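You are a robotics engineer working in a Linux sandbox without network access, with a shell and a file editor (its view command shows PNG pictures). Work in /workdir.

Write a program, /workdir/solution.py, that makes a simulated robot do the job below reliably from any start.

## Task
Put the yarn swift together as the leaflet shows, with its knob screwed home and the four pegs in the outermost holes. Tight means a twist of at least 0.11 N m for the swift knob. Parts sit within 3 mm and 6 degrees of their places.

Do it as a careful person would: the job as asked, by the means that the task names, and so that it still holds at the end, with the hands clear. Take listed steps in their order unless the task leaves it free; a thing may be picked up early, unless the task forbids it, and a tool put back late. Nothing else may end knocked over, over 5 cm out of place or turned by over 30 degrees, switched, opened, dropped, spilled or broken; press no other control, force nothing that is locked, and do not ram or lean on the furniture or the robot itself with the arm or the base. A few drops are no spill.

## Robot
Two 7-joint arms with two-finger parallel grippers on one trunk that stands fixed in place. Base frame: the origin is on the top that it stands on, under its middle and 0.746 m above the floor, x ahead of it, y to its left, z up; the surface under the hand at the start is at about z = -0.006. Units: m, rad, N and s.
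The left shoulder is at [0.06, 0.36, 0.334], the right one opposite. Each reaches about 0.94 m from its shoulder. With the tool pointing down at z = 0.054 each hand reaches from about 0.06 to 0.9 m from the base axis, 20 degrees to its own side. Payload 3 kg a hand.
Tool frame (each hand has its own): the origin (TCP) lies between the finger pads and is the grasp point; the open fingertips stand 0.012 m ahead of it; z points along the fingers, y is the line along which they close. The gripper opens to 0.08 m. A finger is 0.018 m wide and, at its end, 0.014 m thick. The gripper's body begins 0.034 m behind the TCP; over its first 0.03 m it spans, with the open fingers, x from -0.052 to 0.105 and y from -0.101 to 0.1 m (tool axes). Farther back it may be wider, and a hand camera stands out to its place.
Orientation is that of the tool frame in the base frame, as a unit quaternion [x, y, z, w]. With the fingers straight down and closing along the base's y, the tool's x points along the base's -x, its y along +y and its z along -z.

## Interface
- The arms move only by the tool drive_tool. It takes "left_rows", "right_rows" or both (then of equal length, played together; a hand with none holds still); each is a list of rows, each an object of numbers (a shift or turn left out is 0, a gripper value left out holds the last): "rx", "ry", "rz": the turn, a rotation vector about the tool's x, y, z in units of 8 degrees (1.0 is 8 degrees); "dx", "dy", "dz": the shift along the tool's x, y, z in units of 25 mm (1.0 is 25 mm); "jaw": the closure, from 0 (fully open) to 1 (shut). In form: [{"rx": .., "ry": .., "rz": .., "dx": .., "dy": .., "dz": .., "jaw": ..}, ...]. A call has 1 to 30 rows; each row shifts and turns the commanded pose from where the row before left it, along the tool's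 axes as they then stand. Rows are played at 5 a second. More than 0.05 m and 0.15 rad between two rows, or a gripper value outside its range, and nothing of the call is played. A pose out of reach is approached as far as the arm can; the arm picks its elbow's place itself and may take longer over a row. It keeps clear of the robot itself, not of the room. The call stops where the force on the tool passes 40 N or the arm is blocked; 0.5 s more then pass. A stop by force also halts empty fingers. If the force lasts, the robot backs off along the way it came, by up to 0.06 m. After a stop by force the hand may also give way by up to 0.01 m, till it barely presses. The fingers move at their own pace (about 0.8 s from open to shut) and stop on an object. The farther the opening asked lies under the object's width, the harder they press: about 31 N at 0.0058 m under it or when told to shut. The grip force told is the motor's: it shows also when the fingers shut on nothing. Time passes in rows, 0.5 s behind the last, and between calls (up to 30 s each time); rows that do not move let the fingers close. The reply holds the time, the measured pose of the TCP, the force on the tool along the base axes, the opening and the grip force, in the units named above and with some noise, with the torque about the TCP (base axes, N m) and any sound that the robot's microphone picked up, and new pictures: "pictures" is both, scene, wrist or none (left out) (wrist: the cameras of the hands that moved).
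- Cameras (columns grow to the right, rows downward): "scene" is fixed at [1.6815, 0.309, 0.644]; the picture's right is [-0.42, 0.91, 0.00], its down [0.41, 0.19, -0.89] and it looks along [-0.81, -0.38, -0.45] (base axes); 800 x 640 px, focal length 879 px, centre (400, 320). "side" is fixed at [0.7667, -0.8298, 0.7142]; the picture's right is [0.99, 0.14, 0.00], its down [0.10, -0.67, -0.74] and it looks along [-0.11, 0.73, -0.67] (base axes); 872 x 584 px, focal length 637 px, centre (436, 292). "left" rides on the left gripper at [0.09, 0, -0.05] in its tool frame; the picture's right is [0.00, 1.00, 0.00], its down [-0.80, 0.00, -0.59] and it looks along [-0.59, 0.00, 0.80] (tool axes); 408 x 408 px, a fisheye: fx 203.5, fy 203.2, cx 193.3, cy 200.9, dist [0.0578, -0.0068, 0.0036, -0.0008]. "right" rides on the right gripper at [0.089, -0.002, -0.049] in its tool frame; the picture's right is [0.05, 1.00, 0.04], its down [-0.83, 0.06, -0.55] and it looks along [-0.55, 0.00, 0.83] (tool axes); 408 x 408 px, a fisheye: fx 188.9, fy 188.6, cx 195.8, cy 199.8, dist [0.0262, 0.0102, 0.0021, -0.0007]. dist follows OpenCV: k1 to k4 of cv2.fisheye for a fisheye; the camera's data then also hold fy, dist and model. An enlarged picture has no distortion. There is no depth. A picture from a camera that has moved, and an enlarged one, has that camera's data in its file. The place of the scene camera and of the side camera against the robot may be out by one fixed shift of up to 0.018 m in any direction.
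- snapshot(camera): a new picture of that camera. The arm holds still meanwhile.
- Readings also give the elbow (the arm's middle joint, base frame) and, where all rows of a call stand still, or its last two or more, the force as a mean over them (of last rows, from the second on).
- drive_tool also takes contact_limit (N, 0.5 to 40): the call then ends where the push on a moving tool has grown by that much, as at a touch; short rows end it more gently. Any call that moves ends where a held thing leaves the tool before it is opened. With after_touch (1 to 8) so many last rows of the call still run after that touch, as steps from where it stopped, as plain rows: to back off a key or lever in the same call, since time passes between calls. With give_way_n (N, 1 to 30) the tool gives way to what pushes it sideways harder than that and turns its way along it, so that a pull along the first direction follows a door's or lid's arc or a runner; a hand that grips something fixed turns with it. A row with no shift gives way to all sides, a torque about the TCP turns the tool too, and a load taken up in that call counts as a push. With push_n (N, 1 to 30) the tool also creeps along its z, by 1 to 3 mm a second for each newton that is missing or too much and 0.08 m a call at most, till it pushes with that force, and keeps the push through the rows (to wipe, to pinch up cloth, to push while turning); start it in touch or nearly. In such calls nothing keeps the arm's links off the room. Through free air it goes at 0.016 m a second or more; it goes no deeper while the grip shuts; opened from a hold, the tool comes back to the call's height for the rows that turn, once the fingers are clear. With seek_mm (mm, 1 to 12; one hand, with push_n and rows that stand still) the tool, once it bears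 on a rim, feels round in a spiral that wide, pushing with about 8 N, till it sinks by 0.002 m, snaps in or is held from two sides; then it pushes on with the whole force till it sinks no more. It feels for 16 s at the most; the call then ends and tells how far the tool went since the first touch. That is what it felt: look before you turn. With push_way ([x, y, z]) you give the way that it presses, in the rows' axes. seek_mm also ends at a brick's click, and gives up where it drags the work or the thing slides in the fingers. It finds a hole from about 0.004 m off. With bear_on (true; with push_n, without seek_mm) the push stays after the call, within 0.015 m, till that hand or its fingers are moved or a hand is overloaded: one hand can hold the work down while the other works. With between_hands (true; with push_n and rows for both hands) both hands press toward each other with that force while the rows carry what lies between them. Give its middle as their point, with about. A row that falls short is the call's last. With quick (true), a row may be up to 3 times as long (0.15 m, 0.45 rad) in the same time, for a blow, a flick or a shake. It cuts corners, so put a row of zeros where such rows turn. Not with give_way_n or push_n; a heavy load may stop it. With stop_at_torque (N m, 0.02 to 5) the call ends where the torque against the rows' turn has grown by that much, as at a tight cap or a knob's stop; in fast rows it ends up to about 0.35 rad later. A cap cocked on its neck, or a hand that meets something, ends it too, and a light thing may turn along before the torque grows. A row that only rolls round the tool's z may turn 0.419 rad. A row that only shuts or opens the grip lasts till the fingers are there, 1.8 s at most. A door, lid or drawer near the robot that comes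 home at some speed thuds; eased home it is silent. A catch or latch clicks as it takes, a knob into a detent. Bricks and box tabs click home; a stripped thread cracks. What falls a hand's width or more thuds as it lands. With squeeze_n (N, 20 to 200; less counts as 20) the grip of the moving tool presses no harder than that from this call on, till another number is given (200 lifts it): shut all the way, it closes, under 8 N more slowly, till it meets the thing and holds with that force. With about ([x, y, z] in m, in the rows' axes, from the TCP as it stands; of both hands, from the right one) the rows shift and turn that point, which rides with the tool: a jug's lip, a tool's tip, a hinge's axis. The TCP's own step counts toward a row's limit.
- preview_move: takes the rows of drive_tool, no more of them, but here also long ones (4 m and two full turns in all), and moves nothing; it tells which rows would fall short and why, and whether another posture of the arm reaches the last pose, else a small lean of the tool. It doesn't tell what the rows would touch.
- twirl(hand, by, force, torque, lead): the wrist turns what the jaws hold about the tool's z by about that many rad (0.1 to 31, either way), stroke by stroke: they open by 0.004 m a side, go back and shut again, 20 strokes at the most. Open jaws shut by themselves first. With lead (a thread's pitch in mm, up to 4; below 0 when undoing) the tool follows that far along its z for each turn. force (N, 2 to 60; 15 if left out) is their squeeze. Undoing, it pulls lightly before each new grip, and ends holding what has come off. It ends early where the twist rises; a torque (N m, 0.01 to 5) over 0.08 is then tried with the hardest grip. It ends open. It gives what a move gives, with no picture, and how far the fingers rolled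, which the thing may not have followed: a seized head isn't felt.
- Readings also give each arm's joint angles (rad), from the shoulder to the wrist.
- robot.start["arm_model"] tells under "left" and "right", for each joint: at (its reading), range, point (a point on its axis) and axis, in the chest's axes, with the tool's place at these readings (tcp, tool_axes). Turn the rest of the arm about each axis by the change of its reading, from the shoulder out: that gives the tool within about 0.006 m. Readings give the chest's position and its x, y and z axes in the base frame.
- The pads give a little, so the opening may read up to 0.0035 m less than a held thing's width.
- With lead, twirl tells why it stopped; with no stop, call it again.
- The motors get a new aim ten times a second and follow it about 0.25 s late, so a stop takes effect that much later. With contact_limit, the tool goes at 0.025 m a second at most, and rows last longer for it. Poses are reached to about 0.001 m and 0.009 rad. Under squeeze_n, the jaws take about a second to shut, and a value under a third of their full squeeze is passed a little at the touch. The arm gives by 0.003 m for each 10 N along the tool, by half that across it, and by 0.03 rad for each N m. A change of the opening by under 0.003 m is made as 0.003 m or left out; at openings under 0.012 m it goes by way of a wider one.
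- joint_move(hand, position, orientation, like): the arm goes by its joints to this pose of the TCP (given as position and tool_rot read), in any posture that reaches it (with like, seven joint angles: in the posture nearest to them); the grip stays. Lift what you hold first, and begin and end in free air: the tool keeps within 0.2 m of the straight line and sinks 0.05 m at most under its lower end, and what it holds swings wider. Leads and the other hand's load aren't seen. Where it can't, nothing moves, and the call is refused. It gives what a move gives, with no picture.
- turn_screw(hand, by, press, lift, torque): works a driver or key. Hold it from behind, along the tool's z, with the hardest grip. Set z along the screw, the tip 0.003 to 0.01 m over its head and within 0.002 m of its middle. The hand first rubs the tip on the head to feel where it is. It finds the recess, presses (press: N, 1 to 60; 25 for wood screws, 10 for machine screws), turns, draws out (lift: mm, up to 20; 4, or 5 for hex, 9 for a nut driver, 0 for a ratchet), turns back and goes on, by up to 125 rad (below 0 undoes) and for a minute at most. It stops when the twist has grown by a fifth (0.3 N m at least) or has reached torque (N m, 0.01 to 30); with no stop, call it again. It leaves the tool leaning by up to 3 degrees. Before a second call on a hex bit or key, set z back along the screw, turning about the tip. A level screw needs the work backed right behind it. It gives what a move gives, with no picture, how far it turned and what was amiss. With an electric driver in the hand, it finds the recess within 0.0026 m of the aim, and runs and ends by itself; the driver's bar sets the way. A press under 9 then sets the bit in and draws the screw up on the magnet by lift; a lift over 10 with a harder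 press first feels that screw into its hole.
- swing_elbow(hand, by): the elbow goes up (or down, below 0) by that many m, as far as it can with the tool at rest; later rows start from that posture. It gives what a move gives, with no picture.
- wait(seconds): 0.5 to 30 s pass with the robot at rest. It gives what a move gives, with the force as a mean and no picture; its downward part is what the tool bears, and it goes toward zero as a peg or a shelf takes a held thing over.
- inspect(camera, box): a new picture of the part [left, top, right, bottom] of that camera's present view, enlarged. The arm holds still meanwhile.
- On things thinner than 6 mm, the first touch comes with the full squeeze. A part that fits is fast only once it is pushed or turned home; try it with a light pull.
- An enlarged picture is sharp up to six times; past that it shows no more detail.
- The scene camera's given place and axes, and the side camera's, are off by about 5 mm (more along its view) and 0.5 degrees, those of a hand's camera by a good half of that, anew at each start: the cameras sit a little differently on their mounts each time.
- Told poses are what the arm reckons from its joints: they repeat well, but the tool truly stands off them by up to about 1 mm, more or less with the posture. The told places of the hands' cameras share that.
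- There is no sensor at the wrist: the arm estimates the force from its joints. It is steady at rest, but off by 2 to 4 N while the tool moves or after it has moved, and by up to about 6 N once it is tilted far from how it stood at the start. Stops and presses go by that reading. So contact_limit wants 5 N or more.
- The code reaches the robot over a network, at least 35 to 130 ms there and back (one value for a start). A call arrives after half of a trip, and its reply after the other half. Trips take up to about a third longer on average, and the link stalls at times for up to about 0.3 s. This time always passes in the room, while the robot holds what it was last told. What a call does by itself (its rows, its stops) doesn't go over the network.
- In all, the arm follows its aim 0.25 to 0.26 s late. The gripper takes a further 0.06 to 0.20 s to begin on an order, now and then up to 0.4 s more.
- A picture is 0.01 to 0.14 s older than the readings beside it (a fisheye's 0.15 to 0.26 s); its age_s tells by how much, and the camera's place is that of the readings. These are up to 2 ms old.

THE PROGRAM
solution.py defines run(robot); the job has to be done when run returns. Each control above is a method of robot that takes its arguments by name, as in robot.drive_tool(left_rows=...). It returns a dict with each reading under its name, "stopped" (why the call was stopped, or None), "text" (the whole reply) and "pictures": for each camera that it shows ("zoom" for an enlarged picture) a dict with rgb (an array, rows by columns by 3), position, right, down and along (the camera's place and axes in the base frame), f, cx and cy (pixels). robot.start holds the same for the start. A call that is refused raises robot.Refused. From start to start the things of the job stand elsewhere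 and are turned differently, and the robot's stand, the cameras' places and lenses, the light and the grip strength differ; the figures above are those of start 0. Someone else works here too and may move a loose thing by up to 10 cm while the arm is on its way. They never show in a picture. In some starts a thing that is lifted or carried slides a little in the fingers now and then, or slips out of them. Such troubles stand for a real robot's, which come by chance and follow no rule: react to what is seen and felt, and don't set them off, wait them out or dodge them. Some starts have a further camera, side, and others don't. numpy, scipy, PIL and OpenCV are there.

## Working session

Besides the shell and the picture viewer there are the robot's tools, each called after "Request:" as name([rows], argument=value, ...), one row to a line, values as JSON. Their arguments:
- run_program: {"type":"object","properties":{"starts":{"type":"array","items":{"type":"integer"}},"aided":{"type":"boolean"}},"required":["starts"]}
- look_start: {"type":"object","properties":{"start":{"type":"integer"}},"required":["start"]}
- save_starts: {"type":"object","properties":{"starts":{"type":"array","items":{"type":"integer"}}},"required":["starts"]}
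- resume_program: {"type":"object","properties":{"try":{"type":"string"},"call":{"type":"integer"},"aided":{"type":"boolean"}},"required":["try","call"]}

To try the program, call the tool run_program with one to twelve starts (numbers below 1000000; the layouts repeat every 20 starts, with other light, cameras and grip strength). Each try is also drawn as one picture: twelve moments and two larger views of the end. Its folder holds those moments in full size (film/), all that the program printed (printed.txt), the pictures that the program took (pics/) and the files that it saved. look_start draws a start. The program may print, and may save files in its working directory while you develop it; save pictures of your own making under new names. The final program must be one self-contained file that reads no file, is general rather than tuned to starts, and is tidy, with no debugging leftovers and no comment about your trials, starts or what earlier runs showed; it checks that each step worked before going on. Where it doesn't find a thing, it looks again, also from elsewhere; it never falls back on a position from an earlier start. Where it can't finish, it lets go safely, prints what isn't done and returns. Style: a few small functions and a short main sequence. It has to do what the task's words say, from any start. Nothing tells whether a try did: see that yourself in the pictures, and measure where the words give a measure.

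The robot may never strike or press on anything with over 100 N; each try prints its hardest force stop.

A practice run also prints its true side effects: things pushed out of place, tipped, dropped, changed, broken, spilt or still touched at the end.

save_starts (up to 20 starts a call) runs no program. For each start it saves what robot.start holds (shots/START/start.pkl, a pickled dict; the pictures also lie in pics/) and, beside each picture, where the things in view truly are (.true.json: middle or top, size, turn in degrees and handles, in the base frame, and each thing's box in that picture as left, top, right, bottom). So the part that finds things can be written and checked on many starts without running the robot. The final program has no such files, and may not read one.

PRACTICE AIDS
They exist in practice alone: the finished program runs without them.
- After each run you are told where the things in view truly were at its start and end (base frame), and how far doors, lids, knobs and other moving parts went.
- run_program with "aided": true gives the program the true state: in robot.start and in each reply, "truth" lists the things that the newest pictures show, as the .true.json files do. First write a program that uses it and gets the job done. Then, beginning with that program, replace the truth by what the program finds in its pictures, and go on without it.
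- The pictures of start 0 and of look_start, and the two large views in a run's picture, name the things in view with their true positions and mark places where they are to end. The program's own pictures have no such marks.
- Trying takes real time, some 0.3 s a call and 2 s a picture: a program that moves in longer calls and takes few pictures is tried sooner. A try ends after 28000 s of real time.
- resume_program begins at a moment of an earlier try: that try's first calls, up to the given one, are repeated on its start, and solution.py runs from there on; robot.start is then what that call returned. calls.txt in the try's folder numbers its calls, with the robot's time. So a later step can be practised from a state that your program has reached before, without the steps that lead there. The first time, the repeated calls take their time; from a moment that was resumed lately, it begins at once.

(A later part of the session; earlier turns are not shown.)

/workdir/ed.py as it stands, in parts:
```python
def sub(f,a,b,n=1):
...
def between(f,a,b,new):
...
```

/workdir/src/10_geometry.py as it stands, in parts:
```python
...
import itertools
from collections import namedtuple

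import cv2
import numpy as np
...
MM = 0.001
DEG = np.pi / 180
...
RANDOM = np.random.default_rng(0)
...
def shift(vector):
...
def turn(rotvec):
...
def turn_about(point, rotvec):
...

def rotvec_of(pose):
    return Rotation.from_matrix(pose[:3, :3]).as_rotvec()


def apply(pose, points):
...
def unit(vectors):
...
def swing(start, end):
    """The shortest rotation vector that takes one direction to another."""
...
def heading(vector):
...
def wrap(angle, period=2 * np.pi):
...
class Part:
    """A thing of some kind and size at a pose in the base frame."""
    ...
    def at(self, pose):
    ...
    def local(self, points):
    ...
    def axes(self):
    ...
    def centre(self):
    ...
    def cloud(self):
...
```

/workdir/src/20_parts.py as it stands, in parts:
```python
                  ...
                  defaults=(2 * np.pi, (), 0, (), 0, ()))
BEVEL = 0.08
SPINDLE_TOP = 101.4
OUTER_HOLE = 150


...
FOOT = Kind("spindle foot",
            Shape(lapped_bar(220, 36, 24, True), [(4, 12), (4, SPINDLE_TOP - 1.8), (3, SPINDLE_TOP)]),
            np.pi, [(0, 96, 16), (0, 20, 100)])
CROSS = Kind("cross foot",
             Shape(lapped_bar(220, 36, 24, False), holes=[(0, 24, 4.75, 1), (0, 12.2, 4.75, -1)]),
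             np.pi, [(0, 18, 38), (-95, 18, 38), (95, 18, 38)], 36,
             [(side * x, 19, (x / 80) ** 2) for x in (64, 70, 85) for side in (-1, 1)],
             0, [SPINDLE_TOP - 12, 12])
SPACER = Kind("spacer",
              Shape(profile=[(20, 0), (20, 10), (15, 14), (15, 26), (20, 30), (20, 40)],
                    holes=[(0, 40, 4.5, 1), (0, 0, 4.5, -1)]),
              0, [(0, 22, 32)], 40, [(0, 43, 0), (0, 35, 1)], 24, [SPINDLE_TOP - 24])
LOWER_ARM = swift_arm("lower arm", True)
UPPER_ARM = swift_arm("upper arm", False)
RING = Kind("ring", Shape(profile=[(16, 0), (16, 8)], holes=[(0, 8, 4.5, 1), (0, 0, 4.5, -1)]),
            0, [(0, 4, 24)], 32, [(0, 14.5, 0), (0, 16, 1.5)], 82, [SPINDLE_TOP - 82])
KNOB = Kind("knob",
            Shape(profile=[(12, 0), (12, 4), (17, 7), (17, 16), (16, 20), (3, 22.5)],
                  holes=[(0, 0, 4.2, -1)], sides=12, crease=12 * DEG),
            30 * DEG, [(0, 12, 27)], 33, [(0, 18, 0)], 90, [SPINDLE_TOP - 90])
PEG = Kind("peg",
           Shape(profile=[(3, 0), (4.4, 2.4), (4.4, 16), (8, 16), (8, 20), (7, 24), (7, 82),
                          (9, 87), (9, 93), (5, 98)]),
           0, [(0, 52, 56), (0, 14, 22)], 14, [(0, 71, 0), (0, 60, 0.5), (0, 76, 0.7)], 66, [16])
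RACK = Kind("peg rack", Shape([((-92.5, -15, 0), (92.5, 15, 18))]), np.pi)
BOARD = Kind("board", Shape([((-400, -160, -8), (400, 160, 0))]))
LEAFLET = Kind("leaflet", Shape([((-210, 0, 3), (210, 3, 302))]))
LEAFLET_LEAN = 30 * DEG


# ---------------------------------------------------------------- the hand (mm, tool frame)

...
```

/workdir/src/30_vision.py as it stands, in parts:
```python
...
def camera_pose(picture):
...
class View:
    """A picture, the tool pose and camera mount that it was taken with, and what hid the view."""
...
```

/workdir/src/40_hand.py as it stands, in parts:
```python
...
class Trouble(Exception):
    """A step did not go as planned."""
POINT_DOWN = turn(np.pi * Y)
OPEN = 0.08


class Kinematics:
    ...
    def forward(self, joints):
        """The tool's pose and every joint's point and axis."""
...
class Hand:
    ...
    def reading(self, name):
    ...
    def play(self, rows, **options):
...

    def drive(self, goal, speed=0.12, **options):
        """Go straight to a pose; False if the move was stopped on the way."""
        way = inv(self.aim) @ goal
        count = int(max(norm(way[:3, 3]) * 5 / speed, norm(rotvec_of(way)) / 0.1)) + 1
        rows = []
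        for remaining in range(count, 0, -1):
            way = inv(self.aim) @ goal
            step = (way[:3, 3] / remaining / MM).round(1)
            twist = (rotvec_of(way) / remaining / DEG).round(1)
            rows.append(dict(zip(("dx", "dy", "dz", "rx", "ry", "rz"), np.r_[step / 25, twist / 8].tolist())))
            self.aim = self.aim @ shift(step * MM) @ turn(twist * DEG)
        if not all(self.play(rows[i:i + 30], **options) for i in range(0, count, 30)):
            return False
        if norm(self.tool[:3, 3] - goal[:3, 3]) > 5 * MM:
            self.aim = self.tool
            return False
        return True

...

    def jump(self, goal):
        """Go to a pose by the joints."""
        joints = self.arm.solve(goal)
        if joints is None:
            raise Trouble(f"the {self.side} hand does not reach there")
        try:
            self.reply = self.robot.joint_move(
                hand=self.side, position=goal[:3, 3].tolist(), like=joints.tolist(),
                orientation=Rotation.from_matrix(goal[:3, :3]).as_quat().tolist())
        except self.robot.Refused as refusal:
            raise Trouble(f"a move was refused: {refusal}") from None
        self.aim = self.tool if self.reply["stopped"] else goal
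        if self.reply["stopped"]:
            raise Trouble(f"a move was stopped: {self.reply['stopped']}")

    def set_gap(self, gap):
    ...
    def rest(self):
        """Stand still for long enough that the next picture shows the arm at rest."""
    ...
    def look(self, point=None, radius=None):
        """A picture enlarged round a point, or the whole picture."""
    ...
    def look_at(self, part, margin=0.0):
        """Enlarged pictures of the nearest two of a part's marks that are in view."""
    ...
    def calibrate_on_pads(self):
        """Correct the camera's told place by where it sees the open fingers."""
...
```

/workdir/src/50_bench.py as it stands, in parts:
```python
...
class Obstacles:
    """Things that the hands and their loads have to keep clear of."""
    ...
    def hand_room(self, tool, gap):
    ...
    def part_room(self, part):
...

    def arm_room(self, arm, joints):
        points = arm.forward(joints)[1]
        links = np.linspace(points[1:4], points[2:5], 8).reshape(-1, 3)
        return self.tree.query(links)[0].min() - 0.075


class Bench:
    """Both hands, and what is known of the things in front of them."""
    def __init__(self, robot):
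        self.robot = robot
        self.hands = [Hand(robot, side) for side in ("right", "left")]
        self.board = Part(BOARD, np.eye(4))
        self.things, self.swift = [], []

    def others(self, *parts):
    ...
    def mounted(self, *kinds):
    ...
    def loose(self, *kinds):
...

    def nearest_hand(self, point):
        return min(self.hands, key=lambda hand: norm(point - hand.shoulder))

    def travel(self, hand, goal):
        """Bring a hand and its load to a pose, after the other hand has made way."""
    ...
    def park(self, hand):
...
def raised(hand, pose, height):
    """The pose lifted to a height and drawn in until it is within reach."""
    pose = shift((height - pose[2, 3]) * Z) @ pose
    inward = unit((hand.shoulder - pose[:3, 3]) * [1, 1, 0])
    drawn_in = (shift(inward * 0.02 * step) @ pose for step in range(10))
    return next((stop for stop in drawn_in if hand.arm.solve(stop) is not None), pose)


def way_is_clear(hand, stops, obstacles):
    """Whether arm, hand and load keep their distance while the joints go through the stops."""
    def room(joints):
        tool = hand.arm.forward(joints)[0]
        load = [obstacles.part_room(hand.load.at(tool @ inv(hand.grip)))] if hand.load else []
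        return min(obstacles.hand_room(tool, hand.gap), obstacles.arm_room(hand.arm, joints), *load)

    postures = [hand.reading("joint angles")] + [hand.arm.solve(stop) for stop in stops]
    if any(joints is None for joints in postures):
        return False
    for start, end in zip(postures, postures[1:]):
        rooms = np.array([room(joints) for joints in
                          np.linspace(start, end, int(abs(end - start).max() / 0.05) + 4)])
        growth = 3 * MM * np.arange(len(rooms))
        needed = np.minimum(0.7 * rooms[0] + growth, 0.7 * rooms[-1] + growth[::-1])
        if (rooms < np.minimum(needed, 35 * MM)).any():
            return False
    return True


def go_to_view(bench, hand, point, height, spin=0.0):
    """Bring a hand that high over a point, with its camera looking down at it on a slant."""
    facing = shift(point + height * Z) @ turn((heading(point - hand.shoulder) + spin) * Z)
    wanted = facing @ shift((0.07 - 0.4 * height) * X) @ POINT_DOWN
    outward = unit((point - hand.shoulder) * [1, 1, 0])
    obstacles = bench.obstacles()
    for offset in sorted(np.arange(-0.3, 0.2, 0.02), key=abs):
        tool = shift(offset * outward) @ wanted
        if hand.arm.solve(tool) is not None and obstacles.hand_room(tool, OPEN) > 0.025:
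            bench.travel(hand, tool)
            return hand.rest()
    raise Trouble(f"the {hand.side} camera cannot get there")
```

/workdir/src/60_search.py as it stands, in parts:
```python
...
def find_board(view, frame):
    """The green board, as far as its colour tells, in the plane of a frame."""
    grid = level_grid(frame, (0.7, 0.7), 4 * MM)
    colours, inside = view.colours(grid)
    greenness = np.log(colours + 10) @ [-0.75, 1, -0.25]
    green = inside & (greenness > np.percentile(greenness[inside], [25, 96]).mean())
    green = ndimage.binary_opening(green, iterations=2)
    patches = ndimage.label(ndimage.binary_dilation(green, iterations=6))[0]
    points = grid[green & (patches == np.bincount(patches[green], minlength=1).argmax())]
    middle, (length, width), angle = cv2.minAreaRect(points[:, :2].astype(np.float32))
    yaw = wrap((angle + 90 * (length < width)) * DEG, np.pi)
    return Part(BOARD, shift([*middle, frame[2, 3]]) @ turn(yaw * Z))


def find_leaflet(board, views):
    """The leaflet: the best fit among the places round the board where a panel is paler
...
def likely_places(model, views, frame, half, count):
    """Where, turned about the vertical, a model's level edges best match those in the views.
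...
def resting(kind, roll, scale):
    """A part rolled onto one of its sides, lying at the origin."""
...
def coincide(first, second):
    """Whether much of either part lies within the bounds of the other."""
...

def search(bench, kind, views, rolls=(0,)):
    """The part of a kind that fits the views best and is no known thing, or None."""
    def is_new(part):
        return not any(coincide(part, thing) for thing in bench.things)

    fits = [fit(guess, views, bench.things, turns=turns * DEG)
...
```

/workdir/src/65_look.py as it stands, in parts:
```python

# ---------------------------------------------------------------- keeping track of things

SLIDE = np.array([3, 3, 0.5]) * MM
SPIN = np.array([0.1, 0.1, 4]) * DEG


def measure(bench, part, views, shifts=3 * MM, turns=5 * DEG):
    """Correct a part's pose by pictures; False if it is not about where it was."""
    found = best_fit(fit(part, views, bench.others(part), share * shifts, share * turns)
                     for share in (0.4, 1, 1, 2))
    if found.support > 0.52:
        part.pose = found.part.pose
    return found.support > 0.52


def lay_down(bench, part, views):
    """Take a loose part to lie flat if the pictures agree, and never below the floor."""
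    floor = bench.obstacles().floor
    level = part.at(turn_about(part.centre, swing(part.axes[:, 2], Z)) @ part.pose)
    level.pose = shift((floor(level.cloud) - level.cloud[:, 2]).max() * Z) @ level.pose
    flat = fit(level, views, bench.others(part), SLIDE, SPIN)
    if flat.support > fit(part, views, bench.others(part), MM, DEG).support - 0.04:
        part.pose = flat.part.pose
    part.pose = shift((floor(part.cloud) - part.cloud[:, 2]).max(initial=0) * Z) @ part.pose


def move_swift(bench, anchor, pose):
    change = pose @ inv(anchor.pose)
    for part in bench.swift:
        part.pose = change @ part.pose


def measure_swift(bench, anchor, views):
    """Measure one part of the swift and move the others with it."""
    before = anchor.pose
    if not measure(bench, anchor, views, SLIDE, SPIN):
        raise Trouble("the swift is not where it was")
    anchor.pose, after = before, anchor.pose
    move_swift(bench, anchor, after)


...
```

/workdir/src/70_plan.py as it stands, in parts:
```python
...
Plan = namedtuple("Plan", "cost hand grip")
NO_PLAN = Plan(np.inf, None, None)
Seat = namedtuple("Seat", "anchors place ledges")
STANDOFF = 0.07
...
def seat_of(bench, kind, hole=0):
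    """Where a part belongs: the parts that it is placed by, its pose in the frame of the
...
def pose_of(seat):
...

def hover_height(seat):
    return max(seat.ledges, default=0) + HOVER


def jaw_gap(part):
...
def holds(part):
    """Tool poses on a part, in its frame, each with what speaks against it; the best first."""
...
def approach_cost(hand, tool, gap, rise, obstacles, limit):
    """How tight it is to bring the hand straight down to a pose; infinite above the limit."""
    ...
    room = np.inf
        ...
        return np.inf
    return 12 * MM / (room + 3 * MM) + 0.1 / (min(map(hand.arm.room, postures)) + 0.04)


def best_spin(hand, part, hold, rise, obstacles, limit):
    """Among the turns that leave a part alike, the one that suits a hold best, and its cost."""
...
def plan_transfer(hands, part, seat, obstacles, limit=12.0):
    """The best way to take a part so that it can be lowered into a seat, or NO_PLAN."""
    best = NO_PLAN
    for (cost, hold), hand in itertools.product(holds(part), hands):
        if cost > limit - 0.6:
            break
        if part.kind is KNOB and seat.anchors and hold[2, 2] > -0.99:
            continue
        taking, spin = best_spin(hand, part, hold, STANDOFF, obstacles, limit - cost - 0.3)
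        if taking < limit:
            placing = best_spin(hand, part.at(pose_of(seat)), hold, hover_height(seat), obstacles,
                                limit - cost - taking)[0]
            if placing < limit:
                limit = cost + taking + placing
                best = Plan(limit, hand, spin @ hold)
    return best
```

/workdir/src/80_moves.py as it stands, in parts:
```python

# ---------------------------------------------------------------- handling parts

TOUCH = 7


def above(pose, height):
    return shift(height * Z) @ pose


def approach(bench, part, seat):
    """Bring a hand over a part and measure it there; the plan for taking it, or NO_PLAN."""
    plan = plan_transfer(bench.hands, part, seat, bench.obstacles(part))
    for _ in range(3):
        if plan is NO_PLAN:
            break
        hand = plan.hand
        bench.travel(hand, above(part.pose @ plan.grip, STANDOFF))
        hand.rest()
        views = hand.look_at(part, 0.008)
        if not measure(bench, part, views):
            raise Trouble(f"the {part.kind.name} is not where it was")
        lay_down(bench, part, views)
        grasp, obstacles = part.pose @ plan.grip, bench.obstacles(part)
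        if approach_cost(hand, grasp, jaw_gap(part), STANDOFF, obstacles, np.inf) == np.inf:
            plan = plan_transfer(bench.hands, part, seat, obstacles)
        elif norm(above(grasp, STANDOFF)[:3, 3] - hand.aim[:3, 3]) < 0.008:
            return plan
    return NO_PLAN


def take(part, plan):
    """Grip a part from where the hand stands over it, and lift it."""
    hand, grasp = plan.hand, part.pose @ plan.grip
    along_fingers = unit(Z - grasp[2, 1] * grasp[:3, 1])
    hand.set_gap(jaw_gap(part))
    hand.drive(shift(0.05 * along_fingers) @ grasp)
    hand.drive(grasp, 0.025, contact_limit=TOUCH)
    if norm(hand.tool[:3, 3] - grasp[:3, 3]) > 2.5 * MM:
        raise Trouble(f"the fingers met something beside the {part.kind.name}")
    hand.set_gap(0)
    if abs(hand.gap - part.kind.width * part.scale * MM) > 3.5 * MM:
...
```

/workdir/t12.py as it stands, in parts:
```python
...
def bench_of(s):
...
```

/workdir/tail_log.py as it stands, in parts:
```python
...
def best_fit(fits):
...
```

```bash
cd /workdir && cat tail_survey.py; echo ------; cat t11.py; echo -----; cat t10.py; cat mont.py
```

```text
import pickle,time
def run(robot):
    bench=Bench(robot); out={'views':[],'whole':[],'pads':[]}
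    for h in bench.hands:
        h.grip=None
        h.drive(shift((0.40-h.aim[2,3])*Z)@h.aim); h.rest()
        t=time.time(); ok=h.calibrate_on_pads(); c=h.mount@inv(h.told_mount)
        print('pads',h.side,ok,(c[:3,3]/MM).round(1),round(time.time()-t,1))
    p=robot.start['pictures']['scene']
    bench.board=find_board(View(p,camera_pose(p),np.eye(4)),shift(0.65*X))
    h=bench.nearest_hand(bench.board.centre)
    go_to_view(bench,h,bench.board.centre,0.45)
    v=h.look(); out['whole'].append((v.picture,v.tool,v.mount,h.side))
    bench.board=find_board(v,bench.board.pose); out['board']=bench.board.pose
    print('board',bench.board.pose[:3,3].round(3))
    for h in bench.hands:
      for u in (-0.33,-0.11,0.1,0.3):
        P=apply(bench.board.pose,[u,0,0])
        if h is not bench.nearest_hand(P) and norm((P-h.shoulder)[:2])>0.8: continue
        t=time.time(); go_to_view(bench,h,P,0.38); print(h.side,h.aim[:3,3].round(2),round(time.time()-t,1),h.reply['time_s'])
        for w in (-0.12,0.12):
            v=h.look(apply(bench.board.pose,[u,w,0]),0.18); out['views'].append((v.picture,v.tool,v.mount,h.side))
        v=h.look(); out['whole'].append((v.picture,v.tool,v.mount,h.side))
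    out['start']=robot.start
    pickle.dump(out,open('survey.pkl','wb'))
    print('\n'*3000)
------
from lib import *
class R: pass
out={}
for s in list(range(20)):
    V,W,B,st=load_survey(s); T={t['name']:t for t in st['truth']}
    TP=true_parts(st['truth']); sc=TP[0].scale
    foot=[p for p in TP if p.kind is FOOT][0]
    for m in {v.mount.tobytes() for v in V}:
        vs=[v for v in V+W if v.mount.tobytes()==m]
        c=best_fit(fit(foot,vs,shifts=0.2*MM,turns=0.3*DEG,mount=(1.5*MM,0.3*DEG)) for _ in range(3)).correction
        for v in vs: v.mount=c@v.mount; v.camera=v.tool@v.mount
    r=R(); r.start=st; bench=Bench(r); t=time.time()
    B=B.copy(); B[2,3]=foot.pose[2,3]
    bench.board=fit(Part(BOARD,B,sc),W,(),np.array([6,6,0])*MM,np.array([0,0,1.5])*DEG).part
    bench.things=[find_leaflet(bench.board,W).part,Part(RACK,bench.board.pose@shift(np.array([267.5,115,0])*MM*sc),sc)]
    print(s,end=' ')
    for k in (FOOT,CROSS,LOWER_ARM,UPPER_ARM,SPACER,RING,KNOB,PEG,PEG,PEG,PEG):
        p=search(bench,k,V) or search(bench,k,V,(30,60,90,180))
        if p is None: print(k.name,'MISSING',end=' '); continue
        bench.things.append(p)
        print(k.name[:3],f"{min(norm(p.centre-q.centre) for q in TP if q.kind is k)/MM:.0f}mm {np.arccos(p.pose[2,2])/DEG:.0f}°",end=' | ')
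    print(round(time.time()-t),flush=True)
    out[s]=[(p.kind.name,p.pose,p.scale) for p in [bench.board]+bench.things]
pickle.dump(out,open('layouts.pkl','wb'))
-----
from lib import *
ims=[]
for s in list(range(20))+[41]:
    V,W,B,st=load_survey(s); T={t['name']:t for t in st['truth']}
    TP=true_parts(st['truth']); sc=TP[0].scale; B=B.copy(); B[2,3]=T['spindle foot']['foot_top_z'][0]
    t=time.time(); f=find_leaflet(Part(BOARD,B,sc),W)
    print(s,round(f.support,2),round(time.time()-t,1),end=' ')
    if 'yarn swift leaflet' in T:
        l=T['yarn swift leaflet']; F=shift([*l['centre'][:2],l['foot_top_z'][0]])@turn(l['yaw']*DEG*Z)@shift([0,-0.098,0])@turn(-LEAFLET_LEAN*X)
        D=inv(F)@f.part.pose; print((D[:3,3]/MM).round(),(rotvec_of(D)/DEG).round(1),end=' ')
    print(flush=True)
    if s==18: ims=[draw([f.part],v) for v in W[:3]]
mont(ims,'v/a.png',3,500)
import cv2,sys,numpy as np
def mont(files,out,cols,w):
    ims=[]
    for f in files:
        im=cv2.imread(f) if isinstance(f,str) else f
        if im is None: continue
        im=cv2.resize(im,(w,int(im.shape[0]*w/im.shape[1])),interpolation=cv2.INTER_AREA if w<im.shape[1] else cv2.INTER_CUBIC)
        if isinstance(f,str): cv2.putText(im,f[-26:],(3,14),0,0.45,(0,255,255),1)
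        ims.append(im)
    h=max(i.shape[0] for i in ims)
    rows=(len(ims)+cols-1)//cols
    M=np.zeros((rows*h,cols*w,3),np.uint8)
    for k,i in enumerate(ims): M[k//cols*h:k//cols*h+i.shape[0],k%cols*w:k%cols*w+w]=i
    cv2.imwrite(out,M)
if __name__=='__main__':
    mont(sys.argv[4:],sys.argv[1],int(sys.argv[2]),int(sys.argv[3]))
```

```bash
cd /workdir && python - <<'EOF'
from ed import *
# ---- hand
between('src/40_hand.py','    def drive(self','    def jump(self','''    def follow(self, poses, **options):
        """Go through poses, one to a row; False if the tool did not get to the last."""
        rows = []
        for pose in poses:
            way = inv(self.aim) @ pose
            step, twist = (way[:3, 3] / MM).round(1), (rotvec_of(way) / DEG).round(1)
            rows.append(dict(zip(ROW_KEYS, np.r_[step / 25, twist / 8].tolist())))
            self.aim = self.aim @ shift(step * MM) @ turn(twist * DEG)
        played = all(self.play(rows[i:i + 30], **options) for i in range(0, len(rows), 30))
        if played and distance(self.tool, self.aim) < 6 * MM:
            return True
        self.aim = self.tool
        return False

    def drive(self, goal, speed=0.12, wiggle=0.0, **options):
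        """Go straight to a pose, wiggling sideways by about that much on the way."""
        way, twist = goal[:3, 3] - self.aim[:3, 3], rotvec_of(inv(self.aim) @ goal)
        count = int(max(norm(way) * 5 / speed, norm(twist) / 0.1)) + 1
        sideways = RANDOM.uniform(-wiggle, wiggle, (count - 1, 3)) * [1, 1, 0]
        poses = [shift(way * row / count + aside) @ self.aim @ turn(twist * row / count)
                 for row, aside in enumerate(sideways, 1)]
        return self.follow(poses + [goal], **options)

    def twirl(self, angle):
        """Run a knob down its thread with a light grip; True once it has met its seat."""
        self.reply = self.robot.twirl(hand=self.side, by=angle, lead=1.2, force=8, torque=0.06)
        self.aim = self.tool
        return bool(self.reply["stopped"])

''')
sub('src/40_hand.py','OPEN = 0.08\n','OPEN = 0.08\nROW_KEYS = ("dx", "dy", "dz", "rx", "ry", "rz")\n')
sub('src/10_geometry.py','def rotvec_of','''def above(pose, height):
    return shift(height * Z) @ pose


def distance(pose, other):
    return norm(pose[:3, 3] - other[:3, 3])


def rotvec_of''')
sub('src/20_parts.py','[(0, 18, 0)], 90, [SPINDLE_TOP - 90])','[(0, 18, 0)], SPINDLE_TOP - 1.7)')
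sub('src/20_parts.py','OUTER_HOLE = 150\n','KNOB_HOME = 91.5\nOUTER_HOLE = 150\n')
sub('src/20_parts.py','LEAFLET_LEAN = 30 * DEG\n','LEAFLET_LEAN = 30 * DEG\nRACK_ON_BOARD = np.array([267.5, 115, 0])\nSTACK = (FOOT, CROSS, SPACER, LOWER_ARM, UPPER_ARM, RING, KNOB)\n')
sub('src/50_bench.py','self.things, self.swift = [], []','self.things, self.swift, self.tight = [], [], False')
sub('src/50_bench.py','    def nearest_hand','''    def holder(self, part):
        return next((hand for hand in self.hands if hand.load is part), None)

    def forget(self, part):
        self.things = self.others(part)
        self.swift = [other for other in self.swift if other is not part]

    def nearest_hand''')
sub('src/50_bench.py','pose = shift((height - pose[2, 3]) * Z) @ pose','pose = above(pose, height - pose[2, 3])')
sub('src/50_bench.py','''    def arm_room(self''','''    def laden_room(self, hand, tool):
        load = [self.part_room(hand.load.at(tool @ inv(hand.grip)))] if hand.load else []
        return min([self.hand_room(tool, hand.gap)] + load)

    def arm_room(self''')
between('src/50_bench.py','        tool = hand.arm.forward(joints)[0]\n','    postures = [hand','''        return min(obstacles.laden_room(hand, hand.arm.forward(joints)[0]),
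                   obstacles.arm_room(hand.arm, joints))

''')
sub('src/50_bench.py','obstacles = bench.obstacles()\n','obstacles = bench.obstacles(hand.load)\n')
sub('src/50_bench.py','obstacles.hand_room(tool, OPEN) > 0.025','obstacles.laden_room(hand, tool) > 0.025')
# ---- search
sub('src/60_search.py','return Part(BOARD, shift([*middle, frame[2, 3]]) @ turn(yaw * Z))','return Part(BOARD, shift([*middle, frame[2, 3]]) @ turn(yaw * Z), USUAL_SIZE)')
sub('src/20_parts.py','BEVEL = 0.08\n','USUAL_SIZE = 0.965\nBEVEL = 0.08\n')
between('src/60_search.py','def search(',None,'''def search(models, views, known, frame, half=(0.6, 0.34)):
    """Fits of models that rest somewhere in the plane of a frame and are no known thing;
    the best first, and one to a place."""
    def is_new(part, things):
        return not any(coincide(part, thing) for thing in things)

    fits = [fit(guess, views, known, turns=turns * DEG)
            for model in models
            for guess in likely_places(model, views, frame, half, 24 if model.kind is PEG else 8)
            if is_new(guess, known) for turns in (3, 10)]
    distinct = []
    for found in sorted(fits, key=lambda found: -found.support):
        if is_new(found.part, known + [other.part for other in distinct]):
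            distinct.append(found)
    return distinct
''')
open('src/65_look.py','w').write('''

# ---------------------------------------------------------------- keeping track of things

SLIDE = np.array([3, 3, 0.5]) * MM
SPIN = np.array([0.1, 0.1, 4]) * DEG
ROLLS = {"spacer": (90,), "ring": (90,), "knob": (55, 90, 170), "peg": (89,)}


def measure(bench, part, views, shifts=3 * MM, turns=5 * DEG):
    """Correct a part's pose by pictures; False if it is not about where it was."""
    found = best_fit(fit(part, views, bench.others(part), share * shifts, share * turns)
                     for share in (0.4, 1, 1, 2))
    if found.support > 0.52:
        part.pose = found.part.pose
    return found.support > 0.52


def is_seen(bench, part, views):
    return fit(part, views, bench.others(part), 1.5 * MM, 1.5 * DEG).support > 0.45


def lay_down(bench, part, views):
    """Take a loose part to lie flat if the pictures agree, and never below the floor."""
    floor = bench.obstacles().floor
    level = part.at(turn_about(part.centre, swing(part.axes[:, 2], Z)) @ part.pose)
    level.pose = above(level.pose, (floor(level.cloud) - level.cloud[:, 2]).max())
    flat = fit(level, views, bench.others(part), SLIDE, SPIN)
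    if flat.support > fit(part, views, bench.others(part), MM, DEG).support - 0.04:
        part.pose = flat.part.pose
    part.pose = above(part.pose, (floor(part.cloud) - part.cloud[:, 2]).max(initial=0))


def survey(bench, stations, height=0.38, spin=0.0):
    """Overlapping pictures of the board and its surroundings, and whole pictures."""
    tiles, wholes = [], []
    for hand, along in itertools.product(bench.hands, stations):
        point = apply(bench.board.pose, along * X)
        if hand is bench.nearest_hand(point) or norm((point - hand.shoulder)[:2]) < 0.86:
            go_to_view(bench, hand, point, height, spin)
            tiles += [hand.look(point + side * bench.board.axes[:, 1], 0.18) for side in (-0.12, 0.12)]
            wholes.append(hand.look())
    return tiles, wholes


def calibrate_on_foot(bench, hand, foot):
    """Refine a camera's mount, and the kit's size and height, by views all round the foot."""
    views = []
    for spin in (-90 * DEG, 0, 90 * DEG):
        go_to_view(bench, hand, foot.point(SPINDLE_TOP * Z), 0.08, spin)
        views += hand.look_at(foot, 0.006)
    found = best_fit(fit(foot, views, bench.others(foot), stretch=0.02, mount=(0.4 * MM, 0.3 * DEG))
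                     for _ in range(6))
    if found.support < 0.65:
        raise Trouble("the spindle foot is not where it was")
    hand.mount = found.correction @ hand.mount
    foot.pose, foot.scale = found.part.pose, found.part.scale
    bench.board.pose[2, 3], bench.board.scale = foot.pose[2, 3], foot.scale


def find_workplace(bench, spin):
    """Find the board, the leaflet behind it and the spindle foot on it; the foot."""
    scene = bench.robot.snapshot(camera="scene")["pictures"]["scene"]
    bench.board = find_board(View(scene, camera_pose(scene), np.eye(4)), shift(0.65 * X))
    hand = bench.nearest_hand(bench.board.centre)
    go_to_view(bench, hand, bench.board.centre, 0.45, spin)
    bench.board = board = find_board(hand.look(), bench.board.pose)
    tiles, wholes = survey(bench, (-0.2, 0, 0.2), 0.38, spin)
    leaflet = find_leaflet(board, wholes)
    feet = [fit(found.part, tiles, stretch=0.02) for height in (-6 * MM, 6 * MM) for found in
            search([resting(FOOT, 0, board.scale)], tiles, [], above(board.pose, height))[:3]]
    if leaflet.support < 0.55 or best_fit(feet).support < 0.4:
        raise Trouble("the leaflet or the spindle foot cannot be seen")
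    if board.local(leaflet.part.centre)[1] < 0:
        board.pose = board.pose @ turn(np.pi * Z)
    bench.things = [leaflet.part, best_fit(feet).part]
    return bench.things[-1]


def get_bearings(bench, spin):
    """Calibrate both hand cameras and find the work."""
    for hand in bench.hands:
        hand.drive(above(hand.aim, 0.4 - hand.aim[2, 3]) @ turn(spin * Z))
        hand.rest()
        if not hand.calibrate_on_pads():
            raise Trouble(f"the {hand.side} camera does not make out its fingers")
    foot = find_workplace(bench, spin)
    for hand in reversed(bench.hands):
        calibrate_on_foot(bench, hand, foot)
    bench.swift = [foot]


def locate_board(bench, views):
    """Fit the board's outline, and place the peg rack that is part of it."""
    board = best_fit(fit(bench.board, views, bench.things, np.array([reach, reach, 0]) * MM, 1.5 * DEG * Z)
                     for reach in (3, 6, 6, 12, 12)).part
    rack = Part(RACK, board.pose @ shift(RACK_ON_BOARD * board.scale * MM), board.scale)
    bench.board, bench.things = board, bench.others(*bench.loose(RACK)) + [rack]


def locate_swift(bench, views):
    """Find the swift anew, by its topmost bar, if it is not where it was."""
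    bar = bench.mounted(FOOT, CROSS, LOWER_ARM, UPPER_ARM)[-1]
    if is_seen(bench, bar, views):
        return
    found = search([resting(bar.kind, 0, bar.scale)], views, bench.loose(LEAFLET, RACK),
                   above(bench.board.pose, bar.kind.seat * bar.scale * MM))
    if not found or found[0].support < 0.45:
        raise Trouble("the swift cannot be found")
    moved = found[0].part
    yaw = wrap(heading(moved.axes[:, 0]) - heading(bar.axes[:, 0]), np.pi)
    change = shift((moved.centre - bar.centre) * [1, 1, 0]) @ turn_about(bar.centre, yaw * Z)
    for part in bench.swift:
        part.pose = change @ part.pose


def missing_kinds(bench):
    kinds = [CROSS, LOWER_ARM, UPPER_ARM, SPACER, RING, KNOB, PEG]
    return [kind for kind in kinds
            for _ in range((4 if kind is PEG else 1) - sum(part.kind is kind for part in bench.things))]


def find_upright(bench, kind, views):
    found = search([resting(kind, 0, bench.board.scale)], views, bench.things, bench.board.pose)
    return found[0].part if found and found[0].support > 0.56 else None


def find_fallen(bench, kind, views):
    """Look closely at the places where a part may lie on any of its sides."""
    rolls = (0, *ROLLS.get(kind.name, (90, 180, 270)))
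    models = [resting(kind, roll * DEG, bench.board.scale) for roll in rolls]
    for guess, *_ in search(models, views, bench.things, above(bench.board.pose, -3 * MM))[:3]:
        hand, size, close = bench.nearest_hand(guess.centre), guess.shape.size * MM, []
        for spin in (-35 * DEG, 35 * DEG):
            go_to_view(bench, hand, guess.centre, 0.2 + size / 3, spin)
            close.append(hand.look(guess.centre, size / 2 + 0.02))
        floor = shift([*guess.centre[:2], bench.obstacles().floor(guess.centre)])
        found = best_fit([fit(guess, close, bench.things, turns=10 * DEG)]
                         + search(models, close, bench.things, floor, (size, size)))
        if found.support > 0.6:
            return found.part
    return None


def take_stock(bench):
    """Look over the bench, from more sides if need be, until every part is accounted for."""
    views = []
    for height, spin in ((0.38, 0), (0.32, 50 * DEG), (0.32, -50 * DEG)):
        tiles, wholes = survey(bench, (-0.33, -0.11, 0.1, 0.3), height, spin)
        if not views:
            locate_board(bench, wholes)
            locate_swift(bench, tiles)
            for part in bench.loose(*STACK, PEG) + bench.mounted(PEG):
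                if not bench.holder(part) and not is_seen(bench, part, tiles):
                    bench.forget(part)
        views += tiles
        for find in (find_upright, find_fallen):
            for kind in missing_kinds(bench):
                if part := find(bench, kind, views):
                    lay_down(bench, part, views)
                    bench.things.append(part)
        if not missing_kinds(bench):
            return
    raise Trouble(f"the {missing_kinds(bench)[0].name} cannot be found")
''')
# ---- plan
sub('src/70_plan.py','''    return 12 * MM / (room + 3 * MM) + 0.1 / (min(map(hand.arm.room, postures)) + 0.04)''','''    twist = abs(postures[0][6] - hand.arm.limits[6].mean())
    return 12 * MM / (room + 3 * MM) + 0.1 / (min(map(hand.arm.room, postures)) + 0.04) + 0.05 * twist''')
sub('src/70_plan.py','''    best = NO_PLAN
    for (cost, hold), hand in itertools.product(holds(part), hands):
        if cost > limit - 0.6:
            break
        if part.kind is KNOB and seat.anchors and hold[2, 2] > -0.99:
            continue
        taking, spin = best_spin(hand, part, hold, STANDOFF, obstacles, limit - cost - 0.3)
        if taking < limit:
            placing = best_spin(hand, part.at(pose_of(seat)), hold, hover_height(seat), obstacles,
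                                limit - cost - taking)[0]
            if placing < limit:
                limit = cost + taking + placing
                best = Plan(limit, hand, spin @ hold)
    return best
''','''    def placing(hand, hold, limit):
        if part.kind is KNOB and seat.anchors and hold[2, 2] > -np.cos(3 * DEG):
            return np.inf
        return best_spin(hand, part.at(pose_of(seat)), hold, hover_height(seat), obstacles, limit)[0]

    best = NO_PLAN
    for hand in hands:
        if hand.load is part:
            return Plan(0, hand, hand.grip) if placing(hand, hand.grip, limit) < limit else NO_PLAN
    for (cost, hold), hand in itertools.product(holds(part), hands):
        if cost > limit - 0.6:
            break
        taking, spin = best_spin(hand, part, hold, STANDOFF, obstacles, limit - cost - 0.3)
        if taking < limit and (total := cost + taking + placing(hand, hold, limit - cost - taking)) < limit:
            best, limit = Plan(total, hand, spin @ hold), total
    return best


def parts_to_come(bench, kind):
    """The parts that are still to be mounted before one of this kind, as they will sit."""
    earlier = itertools.takewhile(lambda other: other is not kind, STACK[len(bench.swift):])
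    return [Part(other, pose_of(seat_of(bench, other)), bench.board.scale) for other in earlier]


def is_handy(bench, part, pose):
    """Whether a part at that pose is out of the swift's way and can be mounted in its turn."""
    to_come = parts_to_come(bench, part.kind)
    gone = bench.loose(*(other.kind for other in to_come))
    obstacles = Obstacles(bench.board, bench.others(part, *gone) + to_come)
    if Obstacles(bench.board, to_come).part_room(part.at(above(pose, 0.01))) < 5 * MM and to_come:
        return False
    return any(plan_transfer(bench.hands, part.at(pose), seat, obstacles, 7.0) is not NO_PLAN
               for seat in open_seats(bench, part.kind))


def free_spots(bench, part):
    """Poses in which a part could lie on the board, the roomiest and nearest first."""
    crowd = Obstacles(bench.board, bench.others(part) + parts_to_come(bench, RING))
    lying = resting(part.kind, 89 * DEG * (part.kind is PEG), part.scale).pose
    yaws = np.arange(0, np.pi * (1 + (part.kind is PEG)), 30 * DEG) if part.shape.size > 90 else [0]
    spots = []
    for along, across, yaw in itertools.product(np.arange(-8, 9) * 0.04, np.arange(-4, 5) * 0.028, yaws):
        spot = part.at(bench.board.pose @ shift([along, across, 0]) @ turn(yaw * Z) @ lying)
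        room = crowd.part_room(spot.at(above(spot.pose, 2 * MM)))
        if room > 0.015 and np.mean(crowd.floor(spot.cloud) < bench.board.pose[2, 3] - MM) < 0.2:
            reach = min(abs(norm((spot.centre - hand.shoulder)[:2]) - 0.52) for hand in bench.hands)
            spots.append((0.2 * reach - room + RANDOM.uniform(0, 0.01), spot.pose))
    return [pose for _, pose in sorted(spots, key=lambda spot: spot[0])]


def spot_aside(bench, part):
    """A free spot that a part can be moved to and mounted from, or None."""
    seats = (Seat([], pose, []) for pose in free_spots(bench, part)[:30] if is_handy(bench, part, pose))
    obstacles = bench.obstacles(part)
    return next((seat for seat in seats
                 if plan_transfer(bench.hands, part, seat, obstacles) is not NO_PLAN), None)
''')
sub('src/70_plan.py','def hover_height','''def open_seats(bench, kind):
    """The seat for a kind of part; for a peg the empty holes, the farthest from the rack first."""
    seats = [seat_of(bench, kind, hole) for hole in range(4 if kind is PEG else 1)]
    seats.sort(key=lambda seat: -distance(pose_of(seat), bench.loose(RACK)[0].pose))
    return [seat for seat in seats
            if all(distance(peg.pose, pose_of(seat)) > 0.06 for peg in bench.mounted(PEG))]


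def hover_height''')
open('src/80_moves.py','w').write('''

# ---------------------------------------------------------------- handling parts

TOUCH = 7


def approach(bench, part, seat):
    """Bring a hand over a part and measure it there; the plan for taking it, or NO_PLAN."""
    plan = plan_transfer(bench.hands, part, seat, bench.obstacles(part))
    for _ in range(4):
        if plan is NO_PLAN or plan.hand.load:
            return plan
        hand = plan.hand
        bench.travel(hand, above(part.pose @ plan.grip, STANDOFF))
        hand.rest()
        views = hand.look_at(part, 0.008)
        if not measure(bench, part, views):
            if part not in bench.swift:
                bench.forget(part)
            raise Trouble(f"the {part.kind.name} is not where it was")
        lay_down(bench, part, views)
        grasp, obstacles = part.pose @ plan.grip, bench.obstacles(part)
        if approach_cost(hand, grasp, jaw_gap(part), STANDOFF, obstacles, np.inf) == np.inf:
            plan = plan_transfer(bench.hands, part, seat, obstacles)
        elif distance(above(grasp, STANDOFF), hand.aim) < 0.008:
            return plan
    return NO_PLAN


def reach_for(part, plan):
    """Lower the open fingers round a part."""
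    hand, grasp = plan.hand, part.pose @ plan.grip
    hand.set_gap(jaw_gap(part))
    hand.drive(shift(0.05 * unit(Z - grasp[2, 1] * grasp[:3, 1])) @ grasp)
    hand.drive(grasp, 0.025, contact_limit=TOUCH)
    if distance(hand.tool, grasp) > 2.5 * MM:
        raise Trouble(f"the fingers met something beside the {part.kind.name}")


def take(part, plan):
    hand = plan.hand
    reach_for(part, plan)
    hand.set_gap(0)
    if abs(hand.gap - part.kind.width * part.scale * MM) > 3.5 * MM:
        raise Trouble(f"the fingers missed the {part.kind.name}")
    hand.load, hand.grip = part, plan.grip
    hand.drive(above(hand.aim, 0.11), 0.06)


def check_load(bench, hand):
    part = hand.load
    if hand.gap < 0.6 * part.kind.width * MM:
        hand.load = None
        bench.forget(part)
        raise Trouble(f"the {part.kind.name} slipped out of the fingers")


def measure_load(bench, hand):
    """Measure how the held part sits in the fingers."""
    hand.rest()
    check_load(bench, hand)
    part = hand.load
    views = hand.look_at(part)
    if not measure(bench, part, views):
        views = hand.look_at(part, 0.025)
        slides = (shift(RANDOM.normal(0, 6 * MM, 3) * [1, 0, 1]) @ turn(RANDOM.normal(0, 12 * DEG) * Y)
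                  for _ in range(60))
        part.pose = best_fit(fit(part.at(hand.tool @ slide @ inv(hand.grip)), views)
                             for slide in slides).part.pose
        if not measure(bench, part, views):
            raise Trouble(f"the {part.kind.name} sits badly in the fingers")
    hand.grip = inv(part.pose) @ views[0].tool


def measure_seat(bench, hand, seat):
    return all([measure(bench, anchor, hand.look_at(anchor), SLIDE, SPIN) for anchor in seat.anchors])


def carry(bench, hand, seat):
    """Bring the load over a seat, where the camera sees both; the seat as turned for this grip."""
    check_load(bench, hand)
    part, height = hand.load, hover_height(seat)
    cost, spin = best_spin(hand, part.at(pose_of(seat)), hand.grip, height, bench.obstacles(part), np.inf)
    if cost == np.inf:
        raise Trouble(f"the {part.kind.name} cannot be put there as it is held")
    hover = above(pose_of(seat) @ spin @ hand.grip, height)
    if part.kind.period == np.pi and seat.anchors:
        hover = hover @ shift(0.045 * np.sign(hover[:3, 1] @ (hand.shoulder - hover[:3, 3])) * Y)
    bench.travel(hand, hover)
    measure_load(bench, hand)
    if not measure_seat(bench, hand, seat):
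        raise Trouble("the swift is not where it was")
    return seat._replace(place=seat.place @ spin)


def lower_past(bench, hand, seat, ledge):
    """Wiggle the load down past a height at which it may catch, and try anew while it does."""
    for misses in range(6):
        goal = pose_of(seat) @ hand.grip
        hand.drive(above(goal, ledge + 3 * MM), 0.025, contact_limit=TOUCH)
        hand.drive(above(goal, max(ledge - 4 * MM, 0)), 0.002, (0.7 + 0.3 * misses) * MM, contact_limit=TOUCH)
        measure_load(bench, hand)
        if hand.load.pose[2, 3] - pose_of(seat)[2, 3] < max(ledge - 2 * MM, 1.3 * MM):
            return True
        hand.drive(above(hand.aim, 4 * MM))
        hand.rest()
        measure_seat(bench, hand, seat)
    return False


def let_go(hand, rise):
    hand.set_gap(hand.gap + 0.012)
    hand.load = None
    hand.drive(above(hand.aim, rise), 0.08)
    hand.rest()


def transfer(bench, part, seat):
    """Take a part, lower it into a seat and measure it there; False if that is out of reach."""
    plan = approach(bench, part, seat)
    if plan is NO_PLAN:
        return False
    hand = plan.hand
    if not hand.load:
        take(part, plan)
    seat = carry(bench, hand, seat)
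    hand.drive(above(pose_of(seat) @ hand.grip, hover_height(seat) - 0.015))
    if not seat.anchors:
        hand.drive(pose_of(seat) @ hand.grip, 0.012, contact_limit=TOUCH)
        hand.rest()
    elif not all(lower_past(bench, hand, seat, ledge) for ledge in [*seat.ledges, 0]):
        raise Trouble(f"the {part.kind.name} keeps catching")
    elif part.kind is KNOB:
        hand.twirl(7)
    let_go(hand, max(hover_height(seat), STANDOFF))
    if not measure(bench, part, hand.look_at(part)):
        bench.forget(part)
        raise Trouble(f"the {part.kind.name} did not stay where it was put")
    return True
''')
open('src/90_job.py','w').write('''

# ---------------------------------------------------------------- the job

TIGHT = 0.15


def is_seated(part, seat):
    error = inv(pose_of(seat)) @ part.pose
    twist = wrap(heading(error[:3, 0]), np.pi) if part.kind.period == np.pi else 0
    thread = (KNOB.seat - KNOB_HOME) * MM if part.kind is KNOB else 0
    return (norm(error[:2, 3]) < 2.7 * MM and -thread - 2.5 * MM < error[2, 3] < 2 * MM
            and error[2, 2] > np.cos(5 * DEG) and abs(twist) < 4 * DEG)


def make_way(bench):
    """Move the parts that would be under the swift or out of reach when their turn comes."""
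    for part in sorted(bench.loose(*STACK, PEG), key=lambda part: not bench.holder(part)):
        if bench.holder(part) and part.kind is STACK[len(bench.swift)]:
            return
        if bench.holder(part) or not is_handy(bench, part, part.pose):
            if spot := spot_aside(bench, part):
                transfer(bench, part, spot)


def mount(bench, kind):
    """Put a loose part of a kind into its seat, by way of a free spot if need be."""
    parts = [hand.load for hand in bench.hands if hand.load] or bench.loose(kind)
    for seat in open_seats(bench, kind):
        part = min(parts, key=lambda part: plan_transfer(bench.hands, part, seat, bench.obstacles(part)).cost)
        if part.kind is kind and (is_seated(part, seat) or transfer(bench, part, seat)):
            if not is_seated(part, seat):
                raise Trouble(f"the {kind.name} does not sit right")
            return bench.swift.append(part)
    spot = spot_aside(bench, parts[0])
    if not spot or not transfer(bench, parts[0], spot):
        raise Trouble(f"no hand can bring the {kind.name} to its place")
    return mount(bench, kind)


def twist_knob(hand):
    """Turn the knob on a little, bearing down so that the feet stay; the twist that it took."""
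    hand.set_gap(0)
    hand.play([{}] * 6 + [{"rz": 0.5 / 8}] * 10, push_n=5)
    hand.rest()
    loaded = hand.reading("moment")[2]
    hand.set_gap(hand.gap + 0.012)
    hand.aim = hand.tool
    return loaded - hand.reading("moment")[2]


def screw_home(bench):
    """Run the knob down its thread, then tighten it until the twist has twice read high enough."""
    foot, knob = bench.mounted(FOOT, KNOB)
    plan = approach(bench, knob, seat_of(bench, KNOB))
    if plan is NO_PLAN:
        raise Trouble("the knob cannot be reached")
    hand = plan.hand
    reach_for(knob, plan)
    for _ in range(10):
        at_seat = hand.twirl(10)
        hand.rest()
        if not measure(bench, knob, hand.look_at(knob), 2 * MM, np.array([1, 1, 15]) * DEG):
            raise Trouble("the knob is not where it was")
        if at_seat and foot.local(knob.pose[:3, 3])[2] < KNOB_HOME + 2:
            break
        hand.drive(shift((knob.pose @ plan.grip - hand.aim)[:3, 3]) @ hand.aim)
    else:
        raise Trouble("the knob does not run down its thread")
    twists = []
    while sum(twist >= TIGHT for twist in twists) < 2:
        if len(twists) == 24:
            raise Trouble("the knob does not get tight")
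        twists.append(twist_knob(hand))
    bench.tight = True
    let_go(hand, STANDOFF)


def check_result(bench):
    """See from above that the knob and all pegs are still in their places."""
    middle = bench.swift[0].centre
    hand = bench.nearest_hand(middle)
    go_to_view(bench, hand, middle, 0.3)
    for part in bench.mounted(KNOB, PEG):
        if not is_seen(bench, part, hand.look_at(part)):
            raise Trouble(f"a {part.kind.name} has left its place")


def assemble(bench, attempt):
    if not bench.swift:
        get_bearings(bench, 0.4 * np.sin(2 * attempt))
    take_stock(bench)
    for kind in STACK[len(bench.swift):]:
        if kind in (CROSS, LOWER_ARM):
            make_way(bench)
        mount(bench, kind)
    if not bench.tight:
        screw_home(bench)
    while bench.loose(PEG):
        mount(bench, PEG)
    check_result(bench)


def back_off(bench):
    """Draw the hands up from the work, leaving behind anything but a known load."""
    for hand in bench.hands:
        hand.rest()
        with suppress(Trouble):
            if hand.load:
                check_load(bench, hand)
        if hand.aim[2, 3] < 0.2:
            if not hand.load:
                hand.set_gap(hand.gap + 0.012)
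            hand.drive(above(hand.aim, 0.11), 0.06)


def finish(bench):
    """Put down what is still held and take the hands away."""
    for hand in bench.hands:
        with suppress(Trouble):
            if hand.load:
                any(transfer(bench, hand.load, Seat([], pose, [])) for pose in free_spots(bench, hand.load))
        with suppress(Trouble):
            bench.park(hand)


def run(robot):
    bench = Bench(robot)
    for attempt in range(12):
        try:
            assemble(bench, attempt)
            print("The swift is assembled, with its knob tight and four pegs in the outer holes.")
            break
        except Trouble as trouble:
            print(f"Looking again, as {trouble}.")
            back_off(bench)
    else:
        undone = [kind.name for kind in STACK[max(len(bench.swift), 1):]]
        undone += ["tightening"] * (not bench.tight) + ["peg"] * (4 - len(bench.mounted(PEG)))
        print("Not done:", ", ".join(undone or ["the last check"]))
    finish(bench)
''')
sub('src/10_geometry.py','from collections import namedtuple\n','from collections import namedtuple\nfrom contextlib import suppress\n')
between('t12.py',"if __name__",None,'''def transfer(b,part,seat):
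    plan=plan_transfer(b.hands,part,seat,b.obstacles(part))
    if plan is NO_PLAN: out.append(part.kind.name[:2]+' NONE'); return False
    out.append(f"{part.kind.name[:2] if seat.anchors else '>'+part.kind.name[:2].upper()} {plan.hand.side[0]}{plan.cost:.1f}")
    part.pose=pose_of(seat); return True
import lib; lib.transfer=transfer
if __name__=='__main__':
  for s in map(int,sys.argv[1:]):
    b=bench_of(s); out=[]; t=time.time()
    b.board.pose[2,3]=b.swift[0].pose[2,3]
    for p in b.things[2:]: p.pose=shift((b.obstacles().floor(p.cloud)-p.cloud[:,2]).max(initial=0)*Z)@p.pose
    try:
        for k in STACK[1:]:
            if k in (CROSS,LOWER_ARM): make_way(b)
            if b.loose(k): mount(b,k)
        while b.loose(PEG): mount(b,PEG)
    except Trouble as e: out.append(str(e))
    print(s,'|'.join(out),round(time.time()-t),flush=True)
''')
EOF
cat > par.sh <<'EOF'
#!/bin/bash
# par.sh script args...: run script on two halves of the args
s=$1; shift; a=(); b=(); i=0
for x in "$@"; do if (( i++ % 2 )); then b+=($x); else a+=($x); fi; done
export OMP_NUM_THREADS=1 OPENBLAS_NUM_THREADS=1
python $s "${a[@]}" > o1.txt 2>&1 & python $s "${b[@]}" > o2.txt 2>&1; wait; cat o1.txt o2.txt
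EOF
chmod +x par.sh; ./par.sh t12.py $(seq 0 19)
```

```text
0 >KN r1.9|cr l2.3|sp r2.6|lo r2.1|up r3.4|ri r3.6|kn r2.6|pe l1.2|pe r1.2|pe l1.1|pe l0.9 22
2 >KN r1.4|cr l2.1|sp r2.9|lo r1.7|up r2.3|ri r4.0|kn r1.3|pe l1.3|pe r1.2|pe l0.9|pe l0.8 22
4 >KN r3.7|cr l2.4|sp r2.5|lo r1.9|up r3.0|ri r3.0|kn r3.6|pe l1.1|pe r1.3|pe l1.2|pe l0.8 19
6 >KN r1.4|cr l2.2|sp r2.9|lo r1.5|up r2.4|ri r3.9|kn r1.5|pe r1.3|pe r1.3|pe l1.2|pe l1.0 21
8 cr l2.5|sp l2.8|lo r1.7|up l2.6|ri l2.9|kn l1.4|pe l1.2|pe r1.3|pe l1.3|pe l0.9 27
10 >UP r2.7|>KN r1.8|cr l2.3|sp r2.7|lo r1.6|up r2.4|ri r4.1|kn r1.5|pe l1.3|pe r1.2|pe l0.9|pe l0.9 25
12 >KN r1.5|cr l2.9|sp r2.6|lo r1.8|up r2.3|ri r3.0|kn r3.2|pe l1.2|pe r1.3|pe l1.2|pe l0.9 24
14 >LO r1.4|>UP r3.4|>KN l2.1|cr r3.9|sp l2.2|lo r2.9|up r1.9|ri r4.9|kn l3.0|pe l1.3|pe r1.3|pe l1.0|pe l0.9 26
16 cr l2.4|sp r2.6|lo r1.7|up r3.5|ri r4.0|kn r1.7|pe r1.2|pe r1.3|pe l1.2|pe l0.9 24
18 cr l2.4|sp r2.6|lo r2.1|up r2.3|ri r4.7|kn r3.7|pe r1.3|pe r1.2|pe l1.3|pe l1.0 20
1 >KN r1.8|cr r2.5|sp r2.9|lo r1.5|up NONE|no hand can bring the upper arm to its place 25
3 >KN r1.4|cr l2.4|sp r2.9|lo r1.7|up l1.7|ri r4.7|kn r1.8|pe l1.3|pe r1.1|pe r1.3|pe l0.9 29
5 >UP r2.3|>KN l1.5|cr r2.8|sp r2.9|lo r1.7|up l1.6|ri r4.0|kn l1.4|pe l1.2|pe r1.5|pe l1.1|pe l0.8 20
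7 >KN l1.4|cr r3.8|sp r3.0|lo r1.7|up r2.9|ri r3.9|kn l1.4|pe l1.1|pe r1.3|pe l1.2|pe l0.8 21
9 >UP r5.0|>KN r1.3|cr l2.5|sp l2.6|lo r1.8|up r3.7|ri r4.8|kn r2.9|pe l1.2|pe r1.3|pe l1.3|pe l0.8 25
11 >UP r4.5|>KN r1.4|cr l4.4|sp r2.3|lo r2.0|up r2.0|ri l6.5|kn l1.2|pe r1.2|pe r1.4|pe l1.1|pe l0.9 23
13 >UP r4.6|>KN r1.6|cr r4.0|sp l2.4|lo r1.7|up l2.3|ri r3.1|kn l1.2|pe l1.2|pe l1.2|pe l1.3|pe l0.9 28
15 >UP r4.5|>KN r1.5|cr l2.5|sp r2.8|lo r1.7|up l1.8|ri l3.0|kn r2.0|pe l1.3|pe r1.3|pe l1.2|pe l0.9 22
17 >UP r2.0|cr NONE|no hand can bring the cross foot to its place 16
19 >KN r1.3|cr l2.4|sp r2.4|lo r2.7|up r2.5|ri r3.2|kn r2.9|pe l1.3|pe r1.3|pe l0.9|pe l0.9 25
```

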